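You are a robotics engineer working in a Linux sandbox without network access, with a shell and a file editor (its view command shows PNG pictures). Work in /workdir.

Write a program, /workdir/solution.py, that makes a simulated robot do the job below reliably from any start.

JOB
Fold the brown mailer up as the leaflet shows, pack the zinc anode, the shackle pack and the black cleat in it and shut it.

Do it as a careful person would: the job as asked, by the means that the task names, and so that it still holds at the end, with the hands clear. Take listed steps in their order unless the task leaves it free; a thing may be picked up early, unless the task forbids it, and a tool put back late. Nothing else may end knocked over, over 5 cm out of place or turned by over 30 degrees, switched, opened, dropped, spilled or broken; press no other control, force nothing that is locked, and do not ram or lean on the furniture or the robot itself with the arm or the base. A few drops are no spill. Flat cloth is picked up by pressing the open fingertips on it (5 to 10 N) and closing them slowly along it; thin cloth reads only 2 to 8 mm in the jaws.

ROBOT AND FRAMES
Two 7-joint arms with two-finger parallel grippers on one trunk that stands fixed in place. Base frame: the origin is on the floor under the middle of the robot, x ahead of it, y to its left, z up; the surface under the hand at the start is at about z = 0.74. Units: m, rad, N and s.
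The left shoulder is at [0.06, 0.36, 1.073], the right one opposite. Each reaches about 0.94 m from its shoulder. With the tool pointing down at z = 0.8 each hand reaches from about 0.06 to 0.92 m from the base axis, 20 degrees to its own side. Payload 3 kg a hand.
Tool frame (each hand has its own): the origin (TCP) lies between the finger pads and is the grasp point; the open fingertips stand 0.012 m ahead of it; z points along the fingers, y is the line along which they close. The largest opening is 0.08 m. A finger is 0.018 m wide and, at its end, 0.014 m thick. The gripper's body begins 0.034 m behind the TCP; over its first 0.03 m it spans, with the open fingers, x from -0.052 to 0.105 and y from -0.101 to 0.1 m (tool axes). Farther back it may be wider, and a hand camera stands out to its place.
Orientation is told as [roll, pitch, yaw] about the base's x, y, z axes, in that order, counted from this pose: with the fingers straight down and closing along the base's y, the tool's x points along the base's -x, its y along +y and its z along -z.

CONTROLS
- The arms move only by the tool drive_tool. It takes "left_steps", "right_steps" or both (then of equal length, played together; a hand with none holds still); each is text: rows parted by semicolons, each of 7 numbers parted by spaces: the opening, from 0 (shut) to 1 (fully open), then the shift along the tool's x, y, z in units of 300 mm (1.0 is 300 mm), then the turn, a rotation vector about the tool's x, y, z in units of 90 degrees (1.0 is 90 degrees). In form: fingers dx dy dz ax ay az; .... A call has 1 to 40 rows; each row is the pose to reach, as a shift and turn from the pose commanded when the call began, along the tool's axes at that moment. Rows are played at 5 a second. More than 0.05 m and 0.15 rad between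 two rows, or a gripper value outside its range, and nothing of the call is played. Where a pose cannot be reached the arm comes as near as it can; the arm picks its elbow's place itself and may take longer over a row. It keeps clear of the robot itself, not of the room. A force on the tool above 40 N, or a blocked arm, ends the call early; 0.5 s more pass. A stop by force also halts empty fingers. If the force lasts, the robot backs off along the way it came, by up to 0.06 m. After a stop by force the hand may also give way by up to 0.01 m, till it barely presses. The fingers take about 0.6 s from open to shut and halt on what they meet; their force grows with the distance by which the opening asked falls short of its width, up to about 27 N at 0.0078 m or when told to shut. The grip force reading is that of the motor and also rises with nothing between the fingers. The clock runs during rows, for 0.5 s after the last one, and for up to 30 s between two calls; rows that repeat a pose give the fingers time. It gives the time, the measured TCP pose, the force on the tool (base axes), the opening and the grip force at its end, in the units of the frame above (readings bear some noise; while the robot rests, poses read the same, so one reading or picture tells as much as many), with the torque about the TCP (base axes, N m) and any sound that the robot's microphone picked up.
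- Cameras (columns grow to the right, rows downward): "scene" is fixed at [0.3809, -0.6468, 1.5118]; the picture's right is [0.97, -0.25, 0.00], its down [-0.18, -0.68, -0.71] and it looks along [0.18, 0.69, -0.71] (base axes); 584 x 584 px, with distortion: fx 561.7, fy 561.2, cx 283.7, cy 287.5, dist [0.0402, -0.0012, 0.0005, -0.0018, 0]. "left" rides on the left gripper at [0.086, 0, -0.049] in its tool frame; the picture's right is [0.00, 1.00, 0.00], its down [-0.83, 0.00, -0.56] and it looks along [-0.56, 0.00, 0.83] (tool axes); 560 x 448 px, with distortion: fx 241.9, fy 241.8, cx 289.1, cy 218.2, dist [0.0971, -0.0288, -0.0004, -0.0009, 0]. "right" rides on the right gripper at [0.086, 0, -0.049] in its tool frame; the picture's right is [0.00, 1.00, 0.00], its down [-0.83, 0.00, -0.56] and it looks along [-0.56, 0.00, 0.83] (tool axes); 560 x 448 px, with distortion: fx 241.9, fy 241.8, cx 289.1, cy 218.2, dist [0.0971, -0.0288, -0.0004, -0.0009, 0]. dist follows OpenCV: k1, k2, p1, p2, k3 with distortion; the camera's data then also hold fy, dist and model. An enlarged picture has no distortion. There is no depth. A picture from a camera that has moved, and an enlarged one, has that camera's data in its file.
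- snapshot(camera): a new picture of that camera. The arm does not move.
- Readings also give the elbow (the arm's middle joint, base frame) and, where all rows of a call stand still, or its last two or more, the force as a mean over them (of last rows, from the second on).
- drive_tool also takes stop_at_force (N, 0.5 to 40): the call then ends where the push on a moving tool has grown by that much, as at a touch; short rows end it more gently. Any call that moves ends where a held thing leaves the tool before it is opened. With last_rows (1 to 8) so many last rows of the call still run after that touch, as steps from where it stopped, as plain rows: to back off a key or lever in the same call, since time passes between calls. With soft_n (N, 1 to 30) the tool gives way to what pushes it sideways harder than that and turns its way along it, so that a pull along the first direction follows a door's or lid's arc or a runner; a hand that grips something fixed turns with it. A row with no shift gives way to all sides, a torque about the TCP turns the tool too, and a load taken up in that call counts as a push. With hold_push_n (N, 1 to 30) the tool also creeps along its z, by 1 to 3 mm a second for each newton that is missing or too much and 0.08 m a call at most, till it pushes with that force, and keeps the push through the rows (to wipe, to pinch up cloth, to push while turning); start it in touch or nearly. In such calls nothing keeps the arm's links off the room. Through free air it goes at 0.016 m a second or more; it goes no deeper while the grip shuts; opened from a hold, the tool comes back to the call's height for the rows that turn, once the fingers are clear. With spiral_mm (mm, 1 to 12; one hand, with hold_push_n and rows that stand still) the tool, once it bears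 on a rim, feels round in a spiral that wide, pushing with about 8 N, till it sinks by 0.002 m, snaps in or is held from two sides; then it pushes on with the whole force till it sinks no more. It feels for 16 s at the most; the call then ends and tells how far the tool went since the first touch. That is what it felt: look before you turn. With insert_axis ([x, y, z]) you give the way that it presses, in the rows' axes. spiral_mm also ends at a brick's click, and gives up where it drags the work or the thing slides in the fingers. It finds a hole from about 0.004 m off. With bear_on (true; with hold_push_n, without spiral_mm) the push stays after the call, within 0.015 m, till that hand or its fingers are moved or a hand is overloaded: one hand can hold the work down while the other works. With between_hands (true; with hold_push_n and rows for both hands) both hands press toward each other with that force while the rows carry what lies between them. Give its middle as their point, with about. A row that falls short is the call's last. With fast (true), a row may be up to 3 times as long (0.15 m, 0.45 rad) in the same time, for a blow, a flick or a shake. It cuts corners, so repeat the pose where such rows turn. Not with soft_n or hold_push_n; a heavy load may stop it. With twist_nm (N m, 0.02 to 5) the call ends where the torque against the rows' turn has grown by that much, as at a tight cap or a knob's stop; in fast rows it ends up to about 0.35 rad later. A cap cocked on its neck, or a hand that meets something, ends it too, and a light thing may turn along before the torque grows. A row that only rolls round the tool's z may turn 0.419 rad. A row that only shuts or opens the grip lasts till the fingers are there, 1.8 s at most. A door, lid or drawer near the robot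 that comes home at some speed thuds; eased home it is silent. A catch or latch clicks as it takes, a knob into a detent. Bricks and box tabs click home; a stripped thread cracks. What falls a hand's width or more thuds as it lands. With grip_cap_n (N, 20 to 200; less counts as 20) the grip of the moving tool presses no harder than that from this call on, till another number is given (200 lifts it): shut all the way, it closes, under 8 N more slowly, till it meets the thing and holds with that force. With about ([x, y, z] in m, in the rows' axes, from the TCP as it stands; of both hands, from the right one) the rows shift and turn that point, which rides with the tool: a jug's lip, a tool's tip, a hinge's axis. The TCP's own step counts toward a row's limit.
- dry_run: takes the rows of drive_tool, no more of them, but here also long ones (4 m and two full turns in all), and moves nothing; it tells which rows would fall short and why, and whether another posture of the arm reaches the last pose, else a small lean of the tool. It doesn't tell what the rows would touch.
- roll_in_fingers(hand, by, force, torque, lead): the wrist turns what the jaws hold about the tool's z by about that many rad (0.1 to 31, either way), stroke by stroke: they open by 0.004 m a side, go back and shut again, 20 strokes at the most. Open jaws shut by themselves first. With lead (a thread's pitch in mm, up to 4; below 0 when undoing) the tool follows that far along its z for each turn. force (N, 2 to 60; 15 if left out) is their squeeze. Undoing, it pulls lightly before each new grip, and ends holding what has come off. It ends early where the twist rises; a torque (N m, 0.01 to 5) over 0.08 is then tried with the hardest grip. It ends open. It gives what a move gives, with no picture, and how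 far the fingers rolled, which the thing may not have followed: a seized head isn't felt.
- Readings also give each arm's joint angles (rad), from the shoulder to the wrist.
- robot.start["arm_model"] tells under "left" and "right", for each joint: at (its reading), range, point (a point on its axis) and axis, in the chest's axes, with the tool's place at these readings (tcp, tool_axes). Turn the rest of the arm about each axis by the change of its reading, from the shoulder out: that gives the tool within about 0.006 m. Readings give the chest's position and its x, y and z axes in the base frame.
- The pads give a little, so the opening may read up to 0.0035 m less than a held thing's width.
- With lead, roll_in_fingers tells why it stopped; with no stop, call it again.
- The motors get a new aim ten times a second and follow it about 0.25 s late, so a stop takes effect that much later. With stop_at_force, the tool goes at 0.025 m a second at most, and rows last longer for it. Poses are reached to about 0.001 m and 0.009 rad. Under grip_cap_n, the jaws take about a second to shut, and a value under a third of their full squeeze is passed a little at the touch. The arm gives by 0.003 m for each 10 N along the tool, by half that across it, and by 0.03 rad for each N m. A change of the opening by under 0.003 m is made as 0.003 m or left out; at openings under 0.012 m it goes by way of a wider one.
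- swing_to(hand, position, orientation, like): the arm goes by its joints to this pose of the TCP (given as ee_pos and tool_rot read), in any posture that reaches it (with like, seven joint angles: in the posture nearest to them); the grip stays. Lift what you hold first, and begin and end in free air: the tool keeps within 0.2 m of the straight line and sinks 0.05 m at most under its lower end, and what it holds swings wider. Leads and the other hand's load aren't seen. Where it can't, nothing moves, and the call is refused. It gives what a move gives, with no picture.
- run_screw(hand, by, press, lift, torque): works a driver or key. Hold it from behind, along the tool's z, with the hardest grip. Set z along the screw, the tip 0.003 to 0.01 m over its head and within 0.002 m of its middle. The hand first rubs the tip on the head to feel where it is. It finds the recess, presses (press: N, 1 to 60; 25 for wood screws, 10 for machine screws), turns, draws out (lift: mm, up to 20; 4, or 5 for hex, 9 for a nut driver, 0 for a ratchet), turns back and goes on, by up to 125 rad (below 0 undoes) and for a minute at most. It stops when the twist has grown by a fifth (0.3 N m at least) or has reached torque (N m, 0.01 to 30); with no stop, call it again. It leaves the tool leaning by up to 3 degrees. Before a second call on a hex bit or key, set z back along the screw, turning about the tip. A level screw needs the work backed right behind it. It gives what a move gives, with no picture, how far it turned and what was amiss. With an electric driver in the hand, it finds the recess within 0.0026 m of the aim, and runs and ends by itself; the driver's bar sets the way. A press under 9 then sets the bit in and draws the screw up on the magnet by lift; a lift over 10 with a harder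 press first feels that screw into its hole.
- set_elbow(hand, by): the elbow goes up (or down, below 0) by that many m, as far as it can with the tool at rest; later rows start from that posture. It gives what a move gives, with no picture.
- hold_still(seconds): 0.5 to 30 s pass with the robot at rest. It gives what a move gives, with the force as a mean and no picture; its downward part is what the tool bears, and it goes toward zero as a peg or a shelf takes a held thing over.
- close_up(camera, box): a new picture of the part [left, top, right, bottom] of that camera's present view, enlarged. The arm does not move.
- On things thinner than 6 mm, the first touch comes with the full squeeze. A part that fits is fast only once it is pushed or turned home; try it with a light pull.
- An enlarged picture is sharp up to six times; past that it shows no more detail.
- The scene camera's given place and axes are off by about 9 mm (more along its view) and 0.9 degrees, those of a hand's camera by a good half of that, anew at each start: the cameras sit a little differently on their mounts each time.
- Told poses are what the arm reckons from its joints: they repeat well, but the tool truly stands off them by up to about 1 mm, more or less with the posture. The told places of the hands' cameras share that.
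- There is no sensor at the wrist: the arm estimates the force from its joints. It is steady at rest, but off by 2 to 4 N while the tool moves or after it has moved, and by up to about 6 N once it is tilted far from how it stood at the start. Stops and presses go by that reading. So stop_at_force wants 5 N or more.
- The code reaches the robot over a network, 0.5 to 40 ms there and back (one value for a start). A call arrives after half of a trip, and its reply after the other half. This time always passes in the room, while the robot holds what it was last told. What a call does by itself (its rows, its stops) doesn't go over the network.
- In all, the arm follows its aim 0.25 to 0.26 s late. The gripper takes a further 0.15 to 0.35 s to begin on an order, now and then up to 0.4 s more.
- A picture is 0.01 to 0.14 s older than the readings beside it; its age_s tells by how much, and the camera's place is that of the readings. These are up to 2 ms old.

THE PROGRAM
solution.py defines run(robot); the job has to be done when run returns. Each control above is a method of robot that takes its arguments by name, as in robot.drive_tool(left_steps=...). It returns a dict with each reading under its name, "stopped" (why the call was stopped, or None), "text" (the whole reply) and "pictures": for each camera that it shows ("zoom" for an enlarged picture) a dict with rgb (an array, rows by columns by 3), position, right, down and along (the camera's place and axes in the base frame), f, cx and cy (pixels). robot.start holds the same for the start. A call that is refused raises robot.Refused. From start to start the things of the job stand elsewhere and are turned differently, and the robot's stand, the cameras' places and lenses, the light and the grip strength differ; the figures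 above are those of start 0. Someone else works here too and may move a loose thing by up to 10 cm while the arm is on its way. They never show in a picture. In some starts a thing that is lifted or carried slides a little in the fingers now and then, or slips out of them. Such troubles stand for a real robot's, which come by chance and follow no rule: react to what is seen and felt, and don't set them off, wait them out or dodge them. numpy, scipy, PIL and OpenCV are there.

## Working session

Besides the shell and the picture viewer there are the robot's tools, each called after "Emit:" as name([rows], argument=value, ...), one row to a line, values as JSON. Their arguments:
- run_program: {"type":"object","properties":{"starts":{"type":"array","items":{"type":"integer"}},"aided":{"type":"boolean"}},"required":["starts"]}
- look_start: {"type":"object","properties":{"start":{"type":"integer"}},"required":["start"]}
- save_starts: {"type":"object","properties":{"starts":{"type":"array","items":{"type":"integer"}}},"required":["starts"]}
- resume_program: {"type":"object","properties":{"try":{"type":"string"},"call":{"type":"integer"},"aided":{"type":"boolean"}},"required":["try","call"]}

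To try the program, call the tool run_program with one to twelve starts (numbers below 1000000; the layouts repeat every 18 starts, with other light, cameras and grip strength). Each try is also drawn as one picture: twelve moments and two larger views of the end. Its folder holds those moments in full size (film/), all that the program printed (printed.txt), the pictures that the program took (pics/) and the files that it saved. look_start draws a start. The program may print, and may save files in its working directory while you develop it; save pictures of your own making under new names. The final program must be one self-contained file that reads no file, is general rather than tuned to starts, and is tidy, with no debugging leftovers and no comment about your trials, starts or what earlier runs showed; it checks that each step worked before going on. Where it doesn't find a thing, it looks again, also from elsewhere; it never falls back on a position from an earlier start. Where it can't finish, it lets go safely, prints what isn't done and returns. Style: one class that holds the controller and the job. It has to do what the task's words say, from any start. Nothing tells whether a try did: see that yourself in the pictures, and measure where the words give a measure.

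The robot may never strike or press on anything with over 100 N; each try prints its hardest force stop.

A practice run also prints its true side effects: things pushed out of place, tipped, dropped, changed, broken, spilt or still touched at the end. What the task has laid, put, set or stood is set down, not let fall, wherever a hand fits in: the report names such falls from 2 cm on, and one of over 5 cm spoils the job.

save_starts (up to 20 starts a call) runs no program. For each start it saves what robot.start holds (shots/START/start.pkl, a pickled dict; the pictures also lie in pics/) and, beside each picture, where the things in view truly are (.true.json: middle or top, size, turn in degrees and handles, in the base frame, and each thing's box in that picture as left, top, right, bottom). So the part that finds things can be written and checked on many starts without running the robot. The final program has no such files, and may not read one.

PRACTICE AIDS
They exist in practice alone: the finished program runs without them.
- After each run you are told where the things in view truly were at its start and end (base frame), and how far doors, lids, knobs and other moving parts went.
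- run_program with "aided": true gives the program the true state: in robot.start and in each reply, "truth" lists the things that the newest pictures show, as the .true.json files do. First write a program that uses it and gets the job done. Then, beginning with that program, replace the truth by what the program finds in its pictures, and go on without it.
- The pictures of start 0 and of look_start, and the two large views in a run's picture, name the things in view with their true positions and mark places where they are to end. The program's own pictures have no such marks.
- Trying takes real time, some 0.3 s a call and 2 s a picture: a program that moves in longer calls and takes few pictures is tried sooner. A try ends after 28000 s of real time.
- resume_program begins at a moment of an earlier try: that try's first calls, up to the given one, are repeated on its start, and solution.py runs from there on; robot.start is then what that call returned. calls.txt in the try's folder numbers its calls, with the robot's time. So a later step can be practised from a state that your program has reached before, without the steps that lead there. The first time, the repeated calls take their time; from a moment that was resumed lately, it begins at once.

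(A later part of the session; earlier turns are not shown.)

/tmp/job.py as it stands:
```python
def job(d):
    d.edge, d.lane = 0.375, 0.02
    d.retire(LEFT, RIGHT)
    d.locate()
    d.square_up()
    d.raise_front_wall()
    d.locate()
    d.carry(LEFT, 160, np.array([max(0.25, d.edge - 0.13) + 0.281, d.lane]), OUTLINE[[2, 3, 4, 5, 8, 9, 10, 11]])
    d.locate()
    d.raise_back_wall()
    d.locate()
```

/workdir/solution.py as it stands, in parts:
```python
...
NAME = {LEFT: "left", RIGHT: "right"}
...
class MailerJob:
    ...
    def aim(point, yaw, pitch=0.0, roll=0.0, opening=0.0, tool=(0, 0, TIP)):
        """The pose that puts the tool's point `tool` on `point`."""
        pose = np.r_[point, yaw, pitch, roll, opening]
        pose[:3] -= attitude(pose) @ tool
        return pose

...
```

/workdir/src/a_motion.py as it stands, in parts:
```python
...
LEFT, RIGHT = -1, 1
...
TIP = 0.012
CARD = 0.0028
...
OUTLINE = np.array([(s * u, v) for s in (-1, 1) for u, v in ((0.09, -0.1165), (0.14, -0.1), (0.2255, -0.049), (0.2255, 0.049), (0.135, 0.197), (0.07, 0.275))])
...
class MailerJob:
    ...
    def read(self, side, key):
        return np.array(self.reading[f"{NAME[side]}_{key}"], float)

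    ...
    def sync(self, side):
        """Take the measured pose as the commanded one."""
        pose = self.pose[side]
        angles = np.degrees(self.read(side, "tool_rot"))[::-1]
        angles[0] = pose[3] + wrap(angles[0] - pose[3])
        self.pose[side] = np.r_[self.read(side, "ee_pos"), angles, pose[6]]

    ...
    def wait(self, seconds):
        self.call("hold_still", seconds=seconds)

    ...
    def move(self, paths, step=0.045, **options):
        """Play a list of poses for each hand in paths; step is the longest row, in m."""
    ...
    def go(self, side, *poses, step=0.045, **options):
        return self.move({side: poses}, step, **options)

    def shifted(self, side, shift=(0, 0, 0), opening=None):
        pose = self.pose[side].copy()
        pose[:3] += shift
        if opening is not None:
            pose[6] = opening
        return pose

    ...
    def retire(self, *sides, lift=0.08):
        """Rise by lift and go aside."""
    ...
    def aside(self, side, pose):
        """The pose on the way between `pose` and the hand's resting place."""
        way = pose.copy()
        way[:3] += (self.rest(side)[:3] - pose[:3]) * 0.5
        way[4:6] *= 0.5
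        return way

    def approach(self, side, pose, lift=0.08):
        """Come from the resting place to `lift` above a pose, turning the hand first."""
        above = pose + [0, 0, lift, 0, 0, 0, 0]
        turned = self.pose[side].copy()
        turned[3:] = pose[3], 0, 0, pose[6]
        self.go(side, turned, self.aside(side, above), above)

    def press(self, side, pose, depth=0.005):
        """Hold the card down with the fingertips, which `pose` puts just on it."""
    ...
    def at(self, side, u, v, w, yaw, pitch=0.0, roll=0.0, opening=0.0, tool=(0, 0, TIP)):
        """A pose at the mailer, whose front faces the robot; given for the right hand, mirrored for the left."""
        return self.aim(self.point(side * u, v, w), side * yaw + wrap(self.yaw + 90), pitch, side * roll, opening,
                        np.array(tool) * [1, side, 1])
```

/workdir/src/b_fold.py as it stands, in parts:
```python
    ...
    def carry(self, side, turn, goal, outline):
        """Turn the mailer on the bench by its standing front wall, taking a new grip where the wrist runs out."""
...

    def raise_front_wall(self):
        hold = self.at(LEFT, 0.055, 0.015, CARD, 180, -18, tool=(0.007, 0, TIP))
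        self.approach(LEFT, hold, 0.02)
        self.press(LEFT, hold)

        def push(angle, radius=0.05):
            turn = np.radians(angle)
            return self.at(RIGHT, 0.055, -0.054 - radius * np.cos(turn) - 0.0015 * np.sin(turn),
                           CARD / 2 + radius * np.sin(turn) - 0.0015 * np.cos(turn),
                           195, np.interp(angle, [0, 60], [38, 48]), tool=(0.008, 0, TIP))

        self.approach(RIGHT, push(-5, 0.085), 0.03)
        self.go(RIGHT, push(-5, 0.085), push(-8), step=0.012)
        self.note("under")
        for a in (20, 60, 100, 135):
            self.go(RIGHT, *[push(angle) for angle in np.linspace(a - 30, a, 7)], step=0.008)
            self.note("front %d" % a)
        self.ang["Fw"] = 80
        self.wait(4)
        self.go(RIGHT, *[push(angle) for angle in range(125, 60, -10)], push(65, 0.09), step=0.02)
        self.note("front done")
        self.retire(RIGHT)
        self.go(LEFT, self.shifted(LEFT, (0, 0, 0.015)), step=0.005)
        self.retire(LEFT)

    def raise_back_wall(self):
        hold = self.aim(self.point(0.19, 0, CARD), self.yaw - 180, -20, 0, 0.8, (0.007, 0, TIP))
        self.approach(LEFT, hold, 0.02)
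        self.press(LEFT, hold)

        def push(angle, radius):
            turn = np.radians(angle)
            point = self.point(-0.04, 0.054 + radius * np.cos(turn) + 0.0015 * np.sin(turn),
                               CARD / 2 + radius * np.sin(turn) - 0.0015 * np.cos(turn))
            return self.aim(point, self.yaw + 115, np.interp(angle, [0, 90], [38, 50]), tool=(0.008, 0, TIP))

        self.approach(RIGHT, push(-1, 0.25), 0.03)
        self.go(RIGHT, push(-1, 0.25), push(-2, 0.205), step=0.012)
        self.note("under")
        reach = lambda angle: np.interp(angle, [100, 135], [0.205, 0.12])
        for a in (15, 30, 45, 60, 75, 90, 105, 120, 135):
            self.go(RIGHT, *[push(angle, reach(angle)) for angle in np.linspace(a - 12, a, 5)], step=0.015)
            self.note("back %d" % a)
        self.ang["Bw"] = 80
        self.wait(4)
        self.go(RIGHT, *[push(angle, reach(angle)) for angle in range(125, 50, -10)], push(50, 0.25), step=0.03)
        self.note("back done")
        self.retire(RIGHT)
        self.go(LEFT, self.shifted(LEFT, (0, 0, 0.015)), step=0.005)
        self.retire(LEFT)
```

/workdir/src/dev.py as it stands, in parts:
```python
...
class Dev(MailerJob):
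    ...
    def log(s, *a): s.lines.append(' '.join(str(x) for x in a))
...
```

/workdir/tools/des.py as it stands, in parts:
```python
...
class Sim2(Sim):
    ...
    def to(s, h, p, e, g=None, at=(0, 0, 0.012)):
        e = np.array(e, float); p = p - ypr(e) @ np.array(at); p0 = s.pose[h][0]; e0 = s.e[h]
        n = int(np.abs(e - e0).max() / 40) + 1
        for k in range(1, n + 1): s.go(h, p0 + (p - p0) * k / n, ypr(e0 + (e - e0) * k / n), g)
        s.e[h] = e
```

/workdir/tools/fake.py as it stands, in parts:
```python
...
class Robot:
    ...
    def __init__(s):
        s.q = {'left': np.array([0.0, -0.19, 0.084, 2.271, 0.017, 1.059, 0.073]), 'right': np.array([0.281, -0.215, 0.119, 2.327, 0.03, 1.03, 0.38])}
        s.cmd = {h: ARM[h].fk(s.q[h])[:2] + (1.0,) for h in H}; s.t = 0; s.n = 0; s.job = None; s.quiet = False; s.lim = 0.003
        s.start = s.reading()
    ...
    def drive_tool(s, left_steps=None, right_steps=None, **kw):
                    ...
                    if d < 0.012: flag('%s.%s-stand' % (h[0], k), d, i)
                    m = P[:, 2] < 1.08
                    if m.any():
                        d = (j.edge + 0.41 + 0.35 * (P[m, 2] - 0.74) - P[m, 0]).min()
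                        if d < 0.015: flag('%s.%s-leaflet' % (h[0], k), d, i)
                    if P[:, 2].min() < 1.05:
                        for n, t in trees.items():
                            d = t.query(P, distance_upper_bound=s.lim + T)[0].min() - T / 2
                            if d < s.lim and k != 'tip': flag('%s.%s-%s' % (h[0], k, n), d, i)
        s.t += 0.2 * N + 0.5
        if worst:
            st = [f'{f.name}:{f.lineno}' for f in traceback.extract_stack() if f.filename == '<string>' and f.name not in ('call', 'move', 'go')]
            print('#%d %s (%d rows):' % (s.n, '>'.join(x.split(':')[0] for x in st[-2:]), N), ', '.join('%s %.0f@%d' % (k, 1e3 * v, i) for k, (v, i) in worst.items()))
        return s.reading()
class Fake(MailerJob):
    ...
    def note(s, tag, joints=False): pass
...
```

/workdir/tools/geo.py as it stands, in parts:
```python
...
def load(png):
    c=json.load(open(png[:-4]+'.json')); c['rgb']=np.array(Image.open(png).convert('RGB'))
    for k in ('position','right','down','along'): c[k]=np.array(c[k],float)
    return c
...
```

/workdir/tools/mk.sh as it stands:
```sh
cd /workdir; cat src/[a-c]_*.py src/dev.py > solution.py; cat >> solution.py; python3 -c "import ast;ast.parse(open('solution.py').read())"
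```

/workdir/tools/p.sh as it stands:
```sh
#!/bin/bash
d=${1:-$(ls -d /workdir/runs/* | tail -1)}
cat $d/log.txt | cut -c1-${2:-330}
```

```bash
cd /workdir && cat > /tmp/t.py <<'E'
import sys; sys.path.insert(0,'/workdir/tools')
from des import *
for x in (0.275,0.33):
  for y in (-0.06,0,0.06):
    for pitch in (25,32,40):
        out=[]
        for yaw in (135,150,165,180,195):
            s=Sim2(); s.to('right',np.array([0.45,-0.25,1.0]),(yaw,0,0)); s.to('right',np.array([x,y,0.725]),(yaw,pitch,0))
            q=s.q['right']; a=ARM['right']; m=np.minimum(q-a.rng[:,0],a.rng[:,1]-q)
            w=a.fk(q)[2][5]
            out.append('j%d %.2f own%3d'%(m.argmin()+1,m.min(),1e3*np.linalg.norm(w-a.pt[1]))+(' E' if s.err['right']>0.001 else '  '))
        print(x,y,pitch,'|'.join(out))
E
python3 /tmp/t.py; python3 - <<'E'
import json,glob
for i in range(18):
    t=json.load(open(sorted(glob.glob(f'/workdir/shots/{i}/pics/*scene.true.json'))[0]))
    t=t if isinstance(t,list) else t.get('things',t)
    print(i,[(x['name'][:8],x.get('centre',x.get('middle'))[:2]) for x in t if x['name'] in('zinc anode','black cleat','shackle pack','brown mailer') or 'leaf' in x['name']])
E
```

```text
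0.275 -0.06 25 j4 0.48 own365  |j4 0.46 own359  |j4 0.45 own355  |j4 0.44 own354  |j4 0.45 own355  
0.275 -0.06 32 j4 0.52 own376  |j4 0.48 own364  |j4 0.45 own355  |j4 0.42 own348  |j4 0.41 own344  
0.275 -0.06 40 j4 0.57 own391  |j4 0.51 own373  |j4 0.45 own357  |j4 0.41 own343  |j4 0.37 own331  
0.275 0 25 j4 0.62 own408  |j4 0.59 own399  |j4 0.57 own392  |j4 0.56 own390  |j4 0.57 own392  
0.275 0 32 j4 0.67 own422  |j4 0.62 own407  |j4 0.58 own395  |j4 0.55 own387  |j4 0.54 own384  
0.275 0 40 j4 0.73 own439  |j4 0.66 own418  |j4 0.60 own400  |j4 0.55 own385  |j4 0.51 own374  
0.275 0.06 25 j4 0.79 own456  |j4 0.75 own443  |j4 0.71 own434  |j4 0.69 own428  |j4 0.69 own428  
0.275 0.06 32 j4 0.85 own471  |j4 0.78 own453  |j4 0.73 own439  |j4 0.70 own429  |j4 0.68 own424  
0.275 0.06 40 j4 0.92 own489  |j4 0.83 own466  |j4 0.75 own445  |j4 0.70 own429  |j4 0.66 own418  
0.33 -0.06 25 j4 0.56 own388  |j4 0.54 own382  |j4 0.53 own379  |j4 0.53 own380  |j4 0.54 own384  
0.33 -0.06 32 j4 0.59 own398  |j4 0.55 own386  |j4 0.52 own377  |j4 0.50 own372  |j4 0.50 own371  
0.33 -0.06 40 j4 0.63 own411  |j4 0.57 own392  |j4 0.52 own377  |j4 0.48 own365  |j4 0.45 own356  
0.33 0 25 j4 0.70 own429  |j4 0.66 own419  |j4 0.64 own413  |j4 0.64 own412  |j4 0.65 own416  
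0.33 0 32 j4 0.74 own441  |j4 0.69 own426  |j4 0.65 own415  |j4 0.63 own409  |j4 0.62 own408  
0.33 0 40 j4 0.79 own456  |j4 0.72 own435  |j4 0.66 own417  |j4 0.61 own404  |j4 0.58 own396  
0.33 0.06 25 j4 0.86 own474  |j4 0.81 own461  |j4 0.78 own452  |j4 0.76 own447  |j4 0.77 own449  
0.33 0.06 32 j4 0.91 own488  |j4 0.84 own470  |j4 0.79 own456  |j4 0.76 own447  |j4 0.75 own445  
0.33 0.06 40 j4 0.97 own504  |j4 0.88 own480  |j4 0.81 own460  |j4 0.76 own446  |j4 0.73 own437  
0 [('brown ma', [0.576, 0.077]), ('zinc ano', [0.785, 0.22]), ('shackle ', [0.643, -0.305]), ('black cl', [0.457, 0.272])]
1 [('brown ma', [0.666, -0.016]), ('zinc ano', [0.575, 0.28]), ('shackle ', [0.653, -0.292]), ('black cl', [0.752, 0.227])]
2 [('brown ma', [0.521, 0.029]), ('zinc ano', [0.655, 0.373]), ('shackle ', [0.542, -0.297]), ('black cl', [0.456, 0.307])]
3 [('brown ma', [0.503, -0.053]), ('zinc ano', [0.36, 0.155]), ('shackle ', [0.372, -0.266]), ('black cl', [0.446, 0.288])]
4 [('brown ma', [0.549, -0.066]), ('zinc ano', [0.525, 0.265]), ('shackle ', [0.518, -0.314]), ('black cl', [0.48, 0.361])]
5 [('brown ma', [0.52, -0.03]), ('zinc ano', [0.709, 0.176]), ('shackle ', [0.663, -0.258]), ('black cl', [0.568, 0.274])]
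6 [('brown ma', [0.501, -0.024]), ('zinc ano', [0.551, 0.381]), ('shackle ', [0.552, -0.381]), ('black cl', [0.717, 0.338])]
7 [('brown ma', [0.474, 0.091]), ('zinc ano', [0.644, 0.358]), ('shackle ', [0.714, -0.195]), ('black cl', [0.738, 0.454])]
8 [('brown ma', [0.606, -0.002]), ('zinc ano', [0.632, 0.295]), ('shackle ', [0.416, -0.361]), ('black cl', [0.418, 0.168])]
9 [('brown ma', [0.566, 0.165]), ('zinc ano', [0.475, 0.434]), ('shackle ', [0.411, -0.134]), ('black cl', [0.565, 0.358])]
10 [('brown ma', [0.59, -0.002]), ('zinc ano', [0.448, 0.302]), ('shackle ', [0.516, -0.316]), ('black cl', [0.468, 0.173])]
11 [('brown ma', [0.493, 0.004]), ('zinc ano', [0.596, 0.254]), ('shackle ', [0.499, -0.3]), ('black cl', [0.695, 0.254])]
12 [('brown ma', [0.611, 0.033]), ('zinc ano', [0.504, 0.241]), ('shackle ', [0.6, -0.266]), ('black cl', [0.607, 0.264])]
13 [('brown ma', [0.55, 0.04]), ('zinc ano', [0.464, 0.41]), ('shackle ', [0.706, -0.241]), ('black cl', [0.655, 0.396])]
14 [('brown ma', [0.685, 0.112]), ('zinc ano', [0.766, 0.275]), ('shackle ', [0.531, -0.236]), ('black cl', [0.733, 0.417])]
15 [('brown ma', [0.52, 0.006]), ('zinc ano', [0.544, 0.326]), ('shackle ', [0.606, -0.294]), ('black cl', [0.814, 0.291])]
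16 [('brown ma', [0.592, -0.08]), ('zinc ano', [0.696, 0.234]), ('shackle ', [0.526, -0.354]), ('black cl', [0.597, 0.279])]
17 [('brown ma', [0.481, -0.01]), ('zinc ano', [0.549, 0.231]), ('shackle ', [0.579, -0.315]), ('black cl', [0.744, 0.142])]
```

```bash
cd /workdir && python3 - <<'E'
s=open('/workdir/src/a_motion.py').read()
a=s.index('        way = pose.copy()'); b=s.index('        return way')
s=s[:a]+'''        way = pose + [0, -side * 0.1, 0.07, 0, 0, 0, 0]
        way[0] = max(way[0], 0.38)
        way[4:6] *= 0.3
'''+s[b:]
open('/workdir/src/a_motion.py','w').write(s)
s=open('/workdir/src/b_fold.py').read()
a=s.index('    def raise_front_wall'); b=s.index('    def raise_back_wall')
s=s[:a]+'''    def raise_front_wall(self):
        def push(angle, radius=0.052):
            turn = np.radians(angle)
            return self.at(RIGHT, 0.04, -0.054 - radius * np.cos(turn) - 0.0015 * np.sin(turn),
                           CARD / 2 + radius * np.sin(turn) - 0.0015 * np.cos(turn),
                           180, np.interp(angle, [0, 60], [35, 46]), tool=(0.008, 0, TIP))

        self.approach(RIGHT, push(-15, 0.078), 0.06)
        self.go(RIGHT, push(-15, 0.078), push(-22, 0.058), step=0.012)
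        hold = self.at(LEFT, 0.06, 0.025, CARD, 180, -18, tool=(0.007, 0, TIP))
        self.approach(LEFT, hold, 0.02)
        self.press(LEFT, hold)
        self.note("under")
        for a in (20, 60, 100, 135):
            self.go(RIGHT, *[push(angle) for angle in np.linspace(a - 35, a, 8)], step=0.008)
            self.note("front %d" % a)
            self.ang["Fw"] = a
        self.wait(4)
        self.ang["Fw"] = 80
        self.go(RIGHT, *[push(angle) for angle in range(125, 60, -10)], push(65, 0.07), step=0.02)
        self.note("front done")
        self.go(LEFT, self.shifted(LEFT, (0, 0, 0.015)), step=0.005)
        self.retire(LEFT)
        self.retire(RIGHT, lift=0.03)

'''+s[b:]
s=s.replace('''            self.note("back %d" % a)
''','''            self.note("back %d" % a)
            self.ang["Bw"] = a
''').replace('''        self.ang["Bw"] = 80
        self.wait(4)
''','''        self.wait(4)
        self.ang["Bw"] = 80
''')
open('/workdir/src/b_fold.py','w').write(s)
f=open('/workdir/tools/fake.py').read()
f=f.replace("if d < s.lim and k != 'tip'","if d < s.lim and k != 'tip' and (k != 'fing' or s.fing)").replace("s.lim = 0.003","s.lim = 0.003; s.fing = False")
open('/workdir/tools/fake.py','w').write(f)
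E
cat > /tmp/t.py <<'E'
import sys; sys.path.insert(0,'/workdir/tools')
from fake import *
for edge,lane in ((0.30,-0.03),(0.375,0.02),(0.45,0.1)):
    print('==',edge,lane)
    d=Fake(edge,lane); d.centre=np.array([edge+0.082,lane]); d.yaw=-90
    d.retire(LEFT,RIGHT); d.raise_front_wall()
    d.solid=False
    d.carry(LEFT, 160, np.array([max(0.25, d.edge - 0.13) + 0.281, d.lane]), OUTLINE[[2, 3, 4, 5, 8, 9, 10, 11]])
    d.solid=True
    d.raise_back_wall()
    print(d.robot.t)
E
time python3 /tmp/t.py
```

```text
== 0.3 -0.03
#3 raise_front_wall>approach (17 rows): r.own 251@10
#4 raise_front_wall (7 rows): r.block-stand 0@4
#11 raise_front_wall (8 rows): ARMS l.wrist 16@7
#12 raise_front_wall (8 rows): ARMS l.wrist 2@4, ARMS l.fore 1@7
#14 raise_front_wall (8 rows): ARMS l.wrist 4@0, ARMS l.fore 7@0
#17 raise_front_wall>retire (11 rows): r.own 249@6
#37 raise_back_wall (7 rows): r.block-stand 1@4
#43 raise_back_wall (5 rows): r.body-tuck -0@4, r.block-tuck 3@4
#44 raise_back_wall (5 rows): r.body-tuck -1@4
#45 raise_back_wall (5 rows): r.body-tuck -1@4, r.body-lid -1@4, r.body-Llidwg 0@4
#46 raise_back_wall (5 rows): r.body-Llidwg -1@4, r.body-lid -0@4
#48 raise_back_wall (18 rows): r.body-lid -1@2, r.body-tuck -1@4, r.body-Llidwg 3@0, r.block-lid -1@2, r.block-Llidwg -0@2, r.l7-lid -1@0, r.l7-tuck -1@2, r.l7-Llidwg -1@0, r.block-tuck -1@4
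115.30000000000003
== 0.375 0.02
#3 raise_front_wall>approach (17 rows): r.own 268@10
#11 raise_front_wall (8 rows): ARMS l.wrist 16@7
#12 raise_front_wall (8 rows): ARMS l.wrist 4@7, ARMS l.fore 3@7
#14 raise_front_wall (8 rows): ARMS l.wrist 5@0, ARMS l.fore 7@0
#17 raise_front_wall>retire (12 rows): r.own 268@7
#36 raise_back_wall (7 rows): r.block-stand 1@4
#42 raise_back_wall (5 rows): r.body-tuck -0@4, r.block-tuck 3@4
#43 raise_back_wall (5 rows): r.body-tuck -1@4
#44 raise_back_wall (5 rows): r.body-tuck -1@4, r.body-lid -1@4, r.body-Llidwg 0@4
#45 raise_back_wall (5 rows): r.body-Llidwg -1@4, r.body-lid -0@4
#47 raise_back_wall (18 rows): r.body-lid -1@2, r.body-tuck -1@4, r.body-Llidwg 3@0, r.block-lid -1@2, r.block-Llidwg -0@2, r.l7-lid -1@0, r.l7-tuck -1@2, r.l7-Llidwg -1@0, r.block-tuck -1@4
113.60000000000002
== 0.45 0.1
#11 raise_front_wall (8 rows): ARMS l.wrist 15@7
#12 raise_front_wall (8 rows): ARMS l.wrist 1@7, ARMS l.fore 2@7
#14 raise_front_wall (8 rows): ARMS l.wrist 6@0, ARMS l.fore 8@0
#42 raise_back_wall (5 rows): r.body-tuck -0@4, r.block-tuck 3@4
#43 raise_back_wall (5 rows): r.body-tuck -1@4
#44 raise_back_wall (5 rows): r.body-tuck -1@4, r.body-lid -1@4, r.body-Llidwg 0@4
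#45 raise_back_wall (5 rows): r.body-Llidwg -1@4, r.body-lid -0@4
#47 raise_back_wall (18 rows): r.body-lid -1@2, r.body-tuck -1@4, r.body-Llidwg 3@0, r.block-lid -1@2, r.block-Llidwg -0@2, r.l7-lid -1@0, r.l7-tuck -1@2, r.l7-Llidwg -1@0, r.block-tuck -1@4
114.80000000000004
real	0m29.225s
user	0m29.198s
sys	0m0.212s
```

```bash
cd /workdir && python3 - <<'E'
s=open('/workdir/src/b_fold.py').read()
s=s.replace("180, np.interp(angle, [0, 60], [35, 46])","155, np.interp(angle, [0, 60], [33, 48])")
s=s.replace("self.at(LEFT, 0.06, 0.025, CARD, 180, -18","self.at(LEFT, 0.06, 0.04, CARD, 180, -18")
s=s.replace("push(-15, 0.078)","push(-15, 0.075)")
s=s.replace("""        self.approach(RIGHT, push(-1, 0.25), 0.03)
        self.go(RIGHT, push(-1, 0.25), push(-2, 0.205), step=0.012)""","""        self.approach(RIGHT, push(-1, 0.236), 0.03)
        self.go(RIGHT, push(-4, 0.236), push(-6, 0.205), step=0.012)""").replace("np.interp(angle, [0, 90], [38, 50])","np.interp(angle, [0, 90], [33, 50])")
s=s.replace("for angle in np.linspace(a - 12, a, 5)], step=0.015)","for angle in np.linspace(a - 15, a, 5)], step=0.015)")
open('/workdir/src/b_fold.py','w').write(s)
E
python3 /tmp/t.py | grep -v 'body-'; bash tools/mk.sh < /tmp/job.py
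```

```text
== 0.3 -0.03
#3 raise_front_wall>approach (15 rows): r.own 262@7
#6 raise_front_wall>approach (16 rows): ARMS l.wrist 19@15
#7 raise_front_wall>press (2 rows): ARMS l.wrist 16@1
#8 raise_front_wall>press (6 rows): ARMS l.wrist 12@5
#9 raise_front_wall (9 rows): ARMS l.wrist 7@2
#17 raise_front_wall>retire (11 rows): r.own 263@6
#37 raise_back_wall (7 rows): r.block-stand 1@4
115.70000000000005
== 0.375 0.02
#7 raise_front_wall>press (2 rows): ARMS l.wrist 19@1
#8 raise_front_wall>press (6 rows): ARMS l.wrist 17@5
#9 raise_front_wall (9 rows): ARMS l.wrist 13@4
#36 raise_back_wall (7 rows): r.block-stand 1@4
114.00000000000003
== 0.45 0.1
115.00000000000004
```

```bash
cd /workdir && python3 - <<'E'
s=open('/workdir/src/b_fold.py').read()
s=s.replace("155, np.interp(angle, [0, 60], [33, 48])","np.interp(angle, [0, 120], [180, 160]), np.interp(angle, [0, 60], [33, 48])")
s=s.replace("self.at(LEFT, 0.06, 0.04, CARD, 180, -18","self.at(LEFT, 0.06, 0.042, CARD, 160, -20").replace("self.at(RIGHT, 0.04, -0.054","self.at(RIGHT, 0.05, -0.054")
open('/workdir/src/b_fold.py','w').write(s)
E
sed -i 's/max(0.25, d.edge/max(0.262, d.edge/' /tmp/t.py /tmp/job.py
python3 /tmp/t.py | grep -v 'body-'; bash tools/mk.sh < /tmp/job.py
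```

```text
== 0.3 -0.03
#3 raise_front_wall>approach (17 rows): r.own 248@10
#4 raise_front_wall (7 rows): r.block-stand 2@4
#17 raise_front_wall>retire (11 rows): r.own 249@6
#37 raise_back_wall (7 rows): r.block-stand 10@2
114.70000000000005
== 0.375 0.02
#3 raise_front_wall>approach (17 rows): r.own 266@10
#17 raise_front_wall>retire (12 rows): r.own 268@7
#37 raise_back_wall (7 rows): r.block-stand 10@2
114.10000000000005
== 0.45 0.1
113.80000000000007
```

Emit:
run_program(starts=[15], aided=true)

```text
start 15: the program ran to its end; ended at 21 s after 16 calls; force stops 1, the hardest at 40 N; side effects: none; picture: runs/029_start15/film.png
truly, at the start (base frame, m): brown mailer middle [0.52, 0.006, 0.741], turned -91.0 degrees; zinc anode middle [0.544, 0.326, 0.748], turned 111.0 degrees; brown mailer inside top [0.524, 0.006, 0.743], turned -91.0 degrees; shackle pack middle [0.606, -0.294, 0.748], turned -60.0 degrees; black cleat middle [0.814, 0.291, 0.748], turned -176.0 degrees; brown mailer right outer wall middle [0.518, -0.119, 0.741], turned to -0.0 degrees (shut 90.0, open 0.0); brown mailer right wall top middle [0.517, -0.154, 0.741], turned to 0.0 degrees (shut 90.0, open 0.0); brown mailer right inner wall middle [0.517, -0.188, 0.741], turned to 0.0 degrees (shut 90.0, open 0.0); brown mailer right front ear middle [0.434, -0.106, 0.741], turned to -0.0 degrees (shut 90.0, open 0.0); brown mailer right back ear middle [0.602, -0.109, 0.741], turned to 0.0 degrees (shut 90.0, open 0.0); brown mailer front wall middle [0.435, 0.007, 0.741], turned to 0.0 degrees (shut 90.0, open 0.0); brown mailer left inner wall middle [0.523, 0.2, 0.741], turned to 0.0 degrees (shut 90.0, open 0.0); brown mailer back wall middle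 [0.605, 0.005, 0.741], turned to -0.0 degrees (shut 90.0, open 0.0); brown mailer left wall top middle [0.522, 0.166, 0.741], turned to 0.0 degrees (shut 90.0, open 0.0); brown mailer right lid wing middle [0.688, -0.102, 0.741], turned to 0.0 degrees (shut 90.0, open 0.0); red pouring cup middle [0.705, 0.448, 0.77], turned -90.0 degrees
truly, at the end (base frame, m): brown mailer middle [0.461, 0.02, 0.742], turned -92.0 degrees; zinc anode middle [0.544, 0.326, 0.748], turned 111.0 degrees; brown mailer inside top [0.465, 0.02, 0.743], turned -92.0 degrees; shackle pack middle [0.606, -0.294, 0.748], turned -60.0 degrees; black cleat middle [0.814, 0.291, 0.748], turned -176.0 degrees; brown mailer left front ear middle [0.382, 0.137, 0.742], turned to 0.0 degrees (shut 90.0, open 0.0); brown mailer right back ear middle [0.541, -0.097, 0.742], turned to 0.0 degrees (shut 90.0, open 0.0); brown mailer right wall top middle [0.455, -0.14, 0.742], turned to 0.1 degrees (shut 90.0, open 0.0); brown mailer right outer wall middle [0.456, -0.105, 0.742], turned to -0.0 degrees (shut 90.0, open 0.0); brown mailer right inner wall middle [0.453, -0.174, 0.742], turned to 0.0 degrees (shut 90.0, open 0.0); brown mailer left wall top middle [0.468, 0.179, 0.742], turned to 0.0 degrees (shut 90.0, open 0.0); brown mailer left outer wall middle [0.466, 0.145, 0.742], turned to 0.0 degrees (shut 90.0, open 0.0); brown mailer left inner wall middle [0.469, 0.214, 0.742], turned to -0.0 degrees (shut 90.0, open 0.0); brown mailer right lid wing middle [0.627, -0.092, 0.742], turned to 0.0 degrees (shut 90.0, open 0.0); brown mailer front wall middle [0.376, 0.023, 0.741], turned to -0.0 degrees (shut 90.0, open 0.0); brown mailer right front ear middle [0.373, -0.091, 0.742],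 turned to 0.0 degrees (shut 90.0, open 0.0)
truly, parts that move: brown mailer right outer wall turns from 90 (shut) to 0 (open) degrees: -0 at the start, -0 to -0 on the way, -0 at the end; brown mailer right wall top turns from 90 (shut) to 0 (open) degrees: 0 at the start, 0 to 0.1 on the way, 0.1 at the end; brown mailer right inner wall turns from 90 (shut) to 0 (open) degrees: 0 at the start, 0 to 0 on the way, 0 at the end; brown mailer right front ear turns from 90 (shut) to 0 (open) degrees: -0 at the start, -0 to -0 on the way, 0 at the end; brown mailer right back ear turns from 90 (shut) to 0 (open) degrees: 0 at the start, 0 to 0 on the way, 0 at the end; brown mailer front wall turns from 90 (shut) to 0 (open) degrees: 0 at the start, 0 to 0 on the way, -0 at the end; brown mailer left inner wall turns from 90 (shut) to 0 (open) degrees: 0 at the start, 0 to 0 on the way, -0 at the end; brown mailer back wall turns from 90 (shut) to 0 (open) degrees: -0 at the start, -0 to -0 on the way, 0 at the end
```

```bash
cd /workdir && bash tools/p.sh
```

```text
#2 located t3  |  | l(1 0 -1) r(-1 1 -2)
#9 located t14  | d(-8 28 1) -10 t0 | l(1 0 -0) r(1 2 -1)
#13 !! stopped in row 7 (right hand): the force on the tool passed its limit at 40 N (the readings are from after the stop); the commanded pose is now the me  
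FAILED stopped in row 7 (right hand): the force on the tool passed its limit at 40 N (the readings are from after the stop); the commanded pose is now the measured one
#16 end t21  | d(12 -22 1) 8 t0 | l(-2 4 0) r(0 -2 0) [ 0.4  0.4  0.   2.7 -0.3  0.1  0.7] [ 0.4  0.5  0.   2.3 -0.   0.3  0.5]
```

```bash
cd /workdir && cat > /tmp/e1.py <<'E'
def job(d):
    d.retire(LEFT, RIGHT)
    P = {LEFT: np.array([0.44, 0.27, 0.74]), RIGHT: np.array([0.44, -0.24, 0.74])}
    def ps(dx, dy, h): return {s: d.aim(P[s] + [dx, -s * dy, h], 0) for s in NAME}
    d.move(ps(0, 0, 0.03))
    for mode in ('z0.5', 'z-0.5', 'z-1.5', 'push4', 'push6'):
        for step in (0.006, 0.016):
            stops = 0; out = []
            for rep in range(2):
                try:
                    h = float(mode[1:]) / 1e3 if mode[0] == 'z' else -0.0005
                    kw = dict(hold_push_n=float(mode[4:])) if mode[0] == 'p' else {}
                    d.move(ps(0, 0, 0.004), step=0.01); d.move(ps(0, 0, h), step=0.001)
                    for leg in ([(0.06, 0), (0.06, 0.07)], [(0, 0.07), (0, 0)]):
                        d.move({s: [ps(*p, h)[s] for p in leg] for s in NAME}, step=step, **kw)
                        out.append(' '.join('%.1f/%.0f' % ((d.read(s, 'ee_pos')[2] - 0.752) * 1e3, d.read(s, 'force')[2]) for s in NAME))
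                except Bump as e:
                    stops += 1
                for s in NAME: d.sync(s)
                d.move({s: d.shifted(s, (0, 0, 0.01)) for s in NAME})
                for s in NAME: d.sync(s)
            d.log(mode, step, 'stops', stops, out)
E
bash tools/mk.sh < /tmp/e1.py
```

```text
(no output)
```

Emit:
run_program(starts=[15], aided=true)

```text
start 15: the program ran to its end; ended at 51 s after 38 calls; force stops 7, the hardest at 40 N; side effects: none; picture: runs/030_start15/film.png
truly, at the start (base frame, m): brown mailer middle [0.52, 0.006, 0.741], turned -91.0 degrees; zinc anode middle [0.544, 0.326, 0.748], turned 111.0 degrees; brown mailer inside top [0.524, 0.006, 0.743], turned -91.0 degrees; shackle pack middle [0.606, -0.294, 0.748], turned -60.0 degrees; black cleat middle [0.814, 0.291, 0.748], turned -176.0 degrees; brown mailer right outer wall middle [0.518, -0.119, 0.741], turned to -0.0 degrees (shut 90.0, open 0.0); brown mailer right wall top middle [0.517, -0.154, 0.741], turned to 0.0 degrees (shut 90.0, open 0.0); brown mailer right inner wall middle [0.517, -0.188, 0.741], turned to 0.0 degrees (shut 90.0, open 0.0); brown mailer right front ear middle [0.434, -0.106, 0.741], turned to -0.0 degrees (shut 90.0, open 0.0); brown mailer right back ear middle [0.602, -0.109, 0.741], turned to 0.0 degrees (shut 90.0, open 0.0); brown mailer front wall middle [0.435, 0.007, 0.741], turned to 0.0 degrees (shut 90.0, open 0.0); brown mailer left inner wall middle [0.523, 0.2, 0.741], turned to 0.0 degrees (shut 90.0, open 0.0); brown mailer back wall middle [0.605, 0.005, 0.741], turned to -0.0 degrees (shut 90.0, open 0.0); brown mailer left wall top middle [0.522, 0.166, 0.741], turned to 0.0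 degrees (shut 90.0, open 0.0); brown mailer right lid wing middle [0.688, -0.102, 0.741], turned to 0.0 degrees (shut 90.0, open 0.0); red pouring cup middle [0.705, 0.448, 0.77], turned -90.0 degrees
truly, at the end (base frame, m): brown mailer middle [0.52, 0.006, 0.741], turned -91.0 degrees; zinc anode middle [0.544, 0.326, 0.748], turned 111.0 degrees; brown mailer inside top [0.524, 0.006, 0.743], turned -91.0 degrees; shackle pack middle [0.606, -0.294, 0.748], turned -60.0 degrees; black cleat middle [0.814, 0.291, 0.748], turned -176.0 degrees; brown mailer right inner wall middle [0.517, -0.188, 0.741], turned to 0.0 degrees (shut 90.0, open 0.0); brown mailer left inner wall middle [0.523, 0.2, 0.741], turned to 0.0 degrees (shut 90.0, open 0.0); brown mailer right wall top middle [0.517, -0.154, 0.741], turned to 0.0 degrees (shut 90.0, open 0.0); brown mailer left wall top middle [0.522, 0.166, 0.741], turned to 0.0 degrees (shut 90.0, open 0.0); brown mailer right front ear middle [0.434, -0.106, 0.741], turned to -0.0 degrees (shut 90.0, open 0.0); brown mailer right outer wall middle [0.518, -0.119, 0.741], turned to -0.0 degrees (shut 90.0, open 0.0); brown mailer left front ear middle [0.438, 0.121, 0.741], turned to -0.0 degrees (shut 90.0, open 0.0); brown mailer left outer wall middle [0.522, 0.131, 0.741], turned to -0.0 degrees (shut 90.0, open 0.0); brown mailer right back ear middle [0.602, -0.109, 0.741], turned to 0.0 degrees (shut 90.0, open 0.0); brown mailer left back ear middle [0.606, 0.118, 0.741], turned to 0.0 degrees (shut 90.0, open 0.0); wing nut middle [0.565, 0.48, 0.751], turned -90.0 degrees
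truly, parts that move: brown mailer right outer wall turns from 90 (shut) to 0 (open) degrees: -0 at the start, -0 to -0 on the way, -0 at the end; brown mailer right wall top turns from 90 (shut) to 0 (open) degrees: 0 at the start, 0 to 0 on the way, 0 at the end; brown mailer right inner wall turns from 90 (shut) to 0 (open) degrees: 0 at the start, 0 to 0 on the way, 0 at the end; brown mailer right front ear turns from 90 (shut) to 0 (open) degrees: -0 at the start, -0 to -0 on the way, -0 at the end; brown mailer right back ear turns from 90 (shut) to 0 (open) degrees: 0 at the start, 0 to 0 on the way, 0 at the end; brown mailer front wall turns from 90 (shut) to 0 (open) degrees: 0 at the start, 0 to 0 on the way, 0 at the end; brown mailer left inner wall turns from 90 (shut) to 0 (open) degrees: 0 at the start, 0 to 0 on the way, 0 at the end; brown mailer back wall turns from 90 (shut) to 0 (open) degrees: -0 at the start, -0 to -0 on the way, -0 at the end
```

```bash
cd /workdir && bash tools/p.sh "" 150
```

```text
#10 !! stopped in row 9 (right hand): the force on the tool passed its limit at 40 N (the readings are from after the stop); the commanded pose is now
z0.5 0.006 stops 1 ['1.6/0 2.3/-1', '1.7/-0 1.2/-1']
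#14 !! stopped in row 5 (right hand): the force on the tool passed its limit at 40 N (the readings are from after the stop); the commanded pose is now
z0.5 0.016 stops 1 ['0.8/-0 0.6/-2', '0.9/0 1.3/-1']
#23 !! stopped in row 4 (right hand): the force on the tool passed its limit at 40 N (the readings are from after the stop); the commanded pose is now
#27 !! stopped in row 2 (left hand): the force on the tool passed its limit at 40 N (the readings are from after the stop); the commanded pose is now 
z-0.5 0.006 stops 2 []
#31 !! stopped in row 2 (right hand): the force on the tool passed its limit at 40 N (the readings are from after the stop); the commanded pose is now
#34 !! stopped in row 5 (left hand): the force on the tool passed its limit at 40 N (the readings are from after the stop); the commanded pose is now 
#35 !! stopped in row 1 (left hand): the force on the tool passed its limit at 40 N (the readings are from after the stop); the commanded pose is now 
FAILED stopped in row 1 (left hand): the force on the tool passed its limit at 40 N (the readings are from after the stop); the commanded pose is now 
#38 end t51  |  | l(1 -0 1) r(-2 2 0) [ 0.2  0.4  0.   2.7 -0.1  0.1  0.3] [ 0.3  0.4 -0.   2.7  0.   0.1  0.3]
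```

```bash
cd /workdir && for r in runs/0{05,06,07,08,09,10,11,12,13,14,15,16,17,18,19,20,25}_*; do echo "== $r"; sed -n '/^def job/,$p' $r/solution.py | grep -E '#|log\(|show\(' | head -5 | cut -c1-130; done
```

```text
== runs/005_start15
== runs/006_start15
== runs/007_start15
== runs/008_start15
== runs/009_start15
== runs/010_start5
== runs/011_start15
== runs/012_start5
== runs/013_start5
== runs/014_start5
== runs/015_start5
== runs/016_start15
== runs/017_start15
        d.log(g, t, side, depth, 'z %.4f' % (z - 0.74 - low), f0, d.last['left_force'], 'moved', d.box()[0] - c, d.th['brown maile
== runs/018_start15
        d.log(g, t, sp, kw, out)
== runs/019_start15
            d.log(g, t, side, depth, sp, 'z %.4f' % (z - 0.74 - low), f0, d.last['left_force'], 'moved', d.box()[0] - c, d.th['bro
== runs/020_start7
== runs/025_start16
    # right hand holds from the front side, left hand lifts the lid
    d.log('hold z', Rh[:, 2], 'V', V)
    d.show('hold')
        d.show('a %d' % (a0 + 10))
    d.show('back')sed: can't read runs/020_start7/solution.py: No such file or directory
```

```bash
cd /workdir && sed -n '/^def job/,$p' runs/019_start15/solution.py; cut -c1-220 runs/019_start15/log.txt | head -30; sed -n '/^def job/,$p' runs/018_start15/solution.py; cut -c1-250 runs/018_start15/log.txt | head -20
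```

```text
def job(d):
    c, M = d.box()
    W = lambda u, v, w: c + M @ np.array([u, v, w])
    d.move(left=(W(0, 0.0, 0.05), None, 0), right=([0.4, -0.3, 1.0], None, 0))
    d.snap('left')
    sg = 1
    for g, t, side, depth, sp in ((0, 0, 0, 0.001, 0.004), (0, 0, 0, 0.005, 0.004), (0, 0, 0, 0.003, 0.015), (0, 15, 0, 0.003, 0.004), (0, 30, 0, 0.003, 0.004), (0, 45, 0, 0.003, 0.004), (0, 45, 0, 0.001, 0.004), (0, 0, 15, 0.003, 0.004), (0.4, 30, 0, 0.003, 0.004)):
        c, M = d.box()
        R = rot([0, 1, 0], -t) @ rot([1, 0, 0], side) @ R0
        low = 0.003 + 0.012 * np.cos(np.radians(t + side)) + 0.008 * np.sin(np.radians(t)) + 0.0135 * np.sin(np.radians(side))
        try:
            d.move(left=[(W(0, 0.05, low + 0.02), R, g), (W(0, 0.05, low + 0.003),)], step=0.02)
            d.go('left', W(0, 0.05, low - depth), step=0.002)
            f0 = d.last['left_force']; z = d.meas('left')[0][2]
            d.go('left', W(0, 0.05, low - depth) + [0, sg * 0.04, 0], step=sp)
            d.log(g, t, side, depth, sp, 'z %.4f' % (z - 0.74 - low), f0, d.last['left_force'], 'moved', d.box()[0] - c, d.th['brown mailer']['yaw'])
        except Halt: pass
        d.go('left', d.cmd['left'][0] + [0, 0, 0.02], step=0.01)
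        sg = -sg
0 0 0 0.001 0.004 z 0.0002 [-0.3, 0.4, 2.2] [-0.6, -1.3, 2.5] moved [0.002 0.007 0.   ] -91.0
#9 STOP t=12  | box [0.523, 0.01, 0.741] -91 t0 | FL[0.0, 1.7, 1.1] FR[-0.6, 1.6, 0.2] stopped in row 3 (left hand): the force on the tool passed its limit at 40 N (the readings are from after the stop); the commanded ['
0 0 0 0.003 0.015 z 0.0004 [-2.2, -0.2, 6.7] [0.1, -3.9, 7.1] moved [0.    0.025 0.   ] -91.0
0 15 0 0.003 0.004 z 0.0002 [-2.5, 2.9, 8.9] [-0.2, 5.7, 11.2] moved [ 0.002 -0.028  0.   ] -91.0
0 30 0 0.003 0.004 z 0.0002 [-0.9, 3.4, 10.0] [-2.4, -1.2, 8.2] moved [0.001 0.024 0.   ] -92.0
#25 STOP t=31  | box [0.525, 0.026, 0.742] -91 t0 | FL[2.3, 0.9, 5.4] FR[-1.7, -0.3, 0.2] stopped in row 4 (left hand): the force on the tool passed its limit at 49 N (the readings are from after the stop); the commanded
SHORT left 0.014065097819638172
0 45 0 0.001 0.004 z 0.0099 [0.0, 4.3, 29.3] [-3.6, -15.1, 28.4] moved [-0.002  0.022  0.   ] -92.0
SHORT left 0.01528495992798153
0 0 15 0.003 0.004 z -0.0003 [-3.1, 3.0, 10.5] [0.5, 4.0, 11.3] moved [ 0.001 -0.028  0.   ] -92.0
0.4 30 0 0.003 0.004 z 0.0003 [-2.4, 4.1, 14.1] [-2.7, -2.3, 12.2] moved [0.    0.027 0.   ] -92.0
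def job(d):
    c, M = d.box()
    W = lambda u, v, w: c + M @ np.array([u, v, w])
    d.move(left=(W(0, 0.0, 0.05), None, 0), right=([0.4, -0.3, 1.0], None, 0))
    d.snap('left')
    for g, t, sp, kw in ((0, 0, 0.001, {}), (0, 0, 0.0004, {}), (0, 0, 0.004, {}), (0.3, 0, 0.001, {}), (0, 30, 0.001, {}), (0, 30, 0.004, {}), (0, 0, 0.001, {'stop_at_force': 10})):
        out = []
        for k in range(6):
            c, M = d.box()
            R = rot([0, 1, 0], -t) @ R0
            low = 0.003 + 0.012 * np.cos(np.radians(t)) + 0.008 * np.sin(np.radians(t))
            d.move(left=[(W(0.005 * k, 0.03, low + 0.01), R, g)] + [(W(0.005 * k, 0.03, low + 0.002),)], step=0.02)
            try:
                d.go('left', W(0.005 * k, 0.03, low - 0.004), step=sp, **kw)
                out.append('%.1f/%.1f' % (d.last['left_force'][2], (d.meas('left')[0][2] - 0.74 - low) * 1000))
            except Halt:
                out.append('STOP ' + d.lines.pop().split('stopped')[1][:10])
        d.log(g, t, sp, kw, out)
0 0 0.001 {} ['9.1/0.1', '8.9/0.1', '8.9/0.1', '9.6/0.0', '9.2/0.3', '7.5/0.0']
0 0 0.0004 {} ['10.6/0.1', '9.7/0.0', '9.6/0.0', '9.1/0.3', '8.9/0.1', '8.3/0.1']
0 0 0.004 {} ['8.7/0.2', '8.6/0.1', '8.5/0.1', '8.4/0.0', '9.1/0.1', '7.9/0.1']
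0.3 0 0.001 {} ['8.7/0.0', '8.6/0.0', '8.4/0.0', '8.4/0.1', '8.2/0.1', '9.2/0.1']
0 30 0.001 {} ['10.5/0.1', '10.0/0.3', '9.4/0.5', '9.1/0.3', '9.4/0.4', '10.5/0.3']
0 30 0.004 {} ['13.3/0.3', '11.1/0.1', '13.0/0.3', '13.3/0.3', '12.3/0.5', '11.7/0.4']
0 0 0.001 {'stop_at_force': 10} ['1.7/0.2', '1.5/0.4', '1.1/0.2', '1.1/0.4', '1.4/0.3', '8.2/0.2']
```

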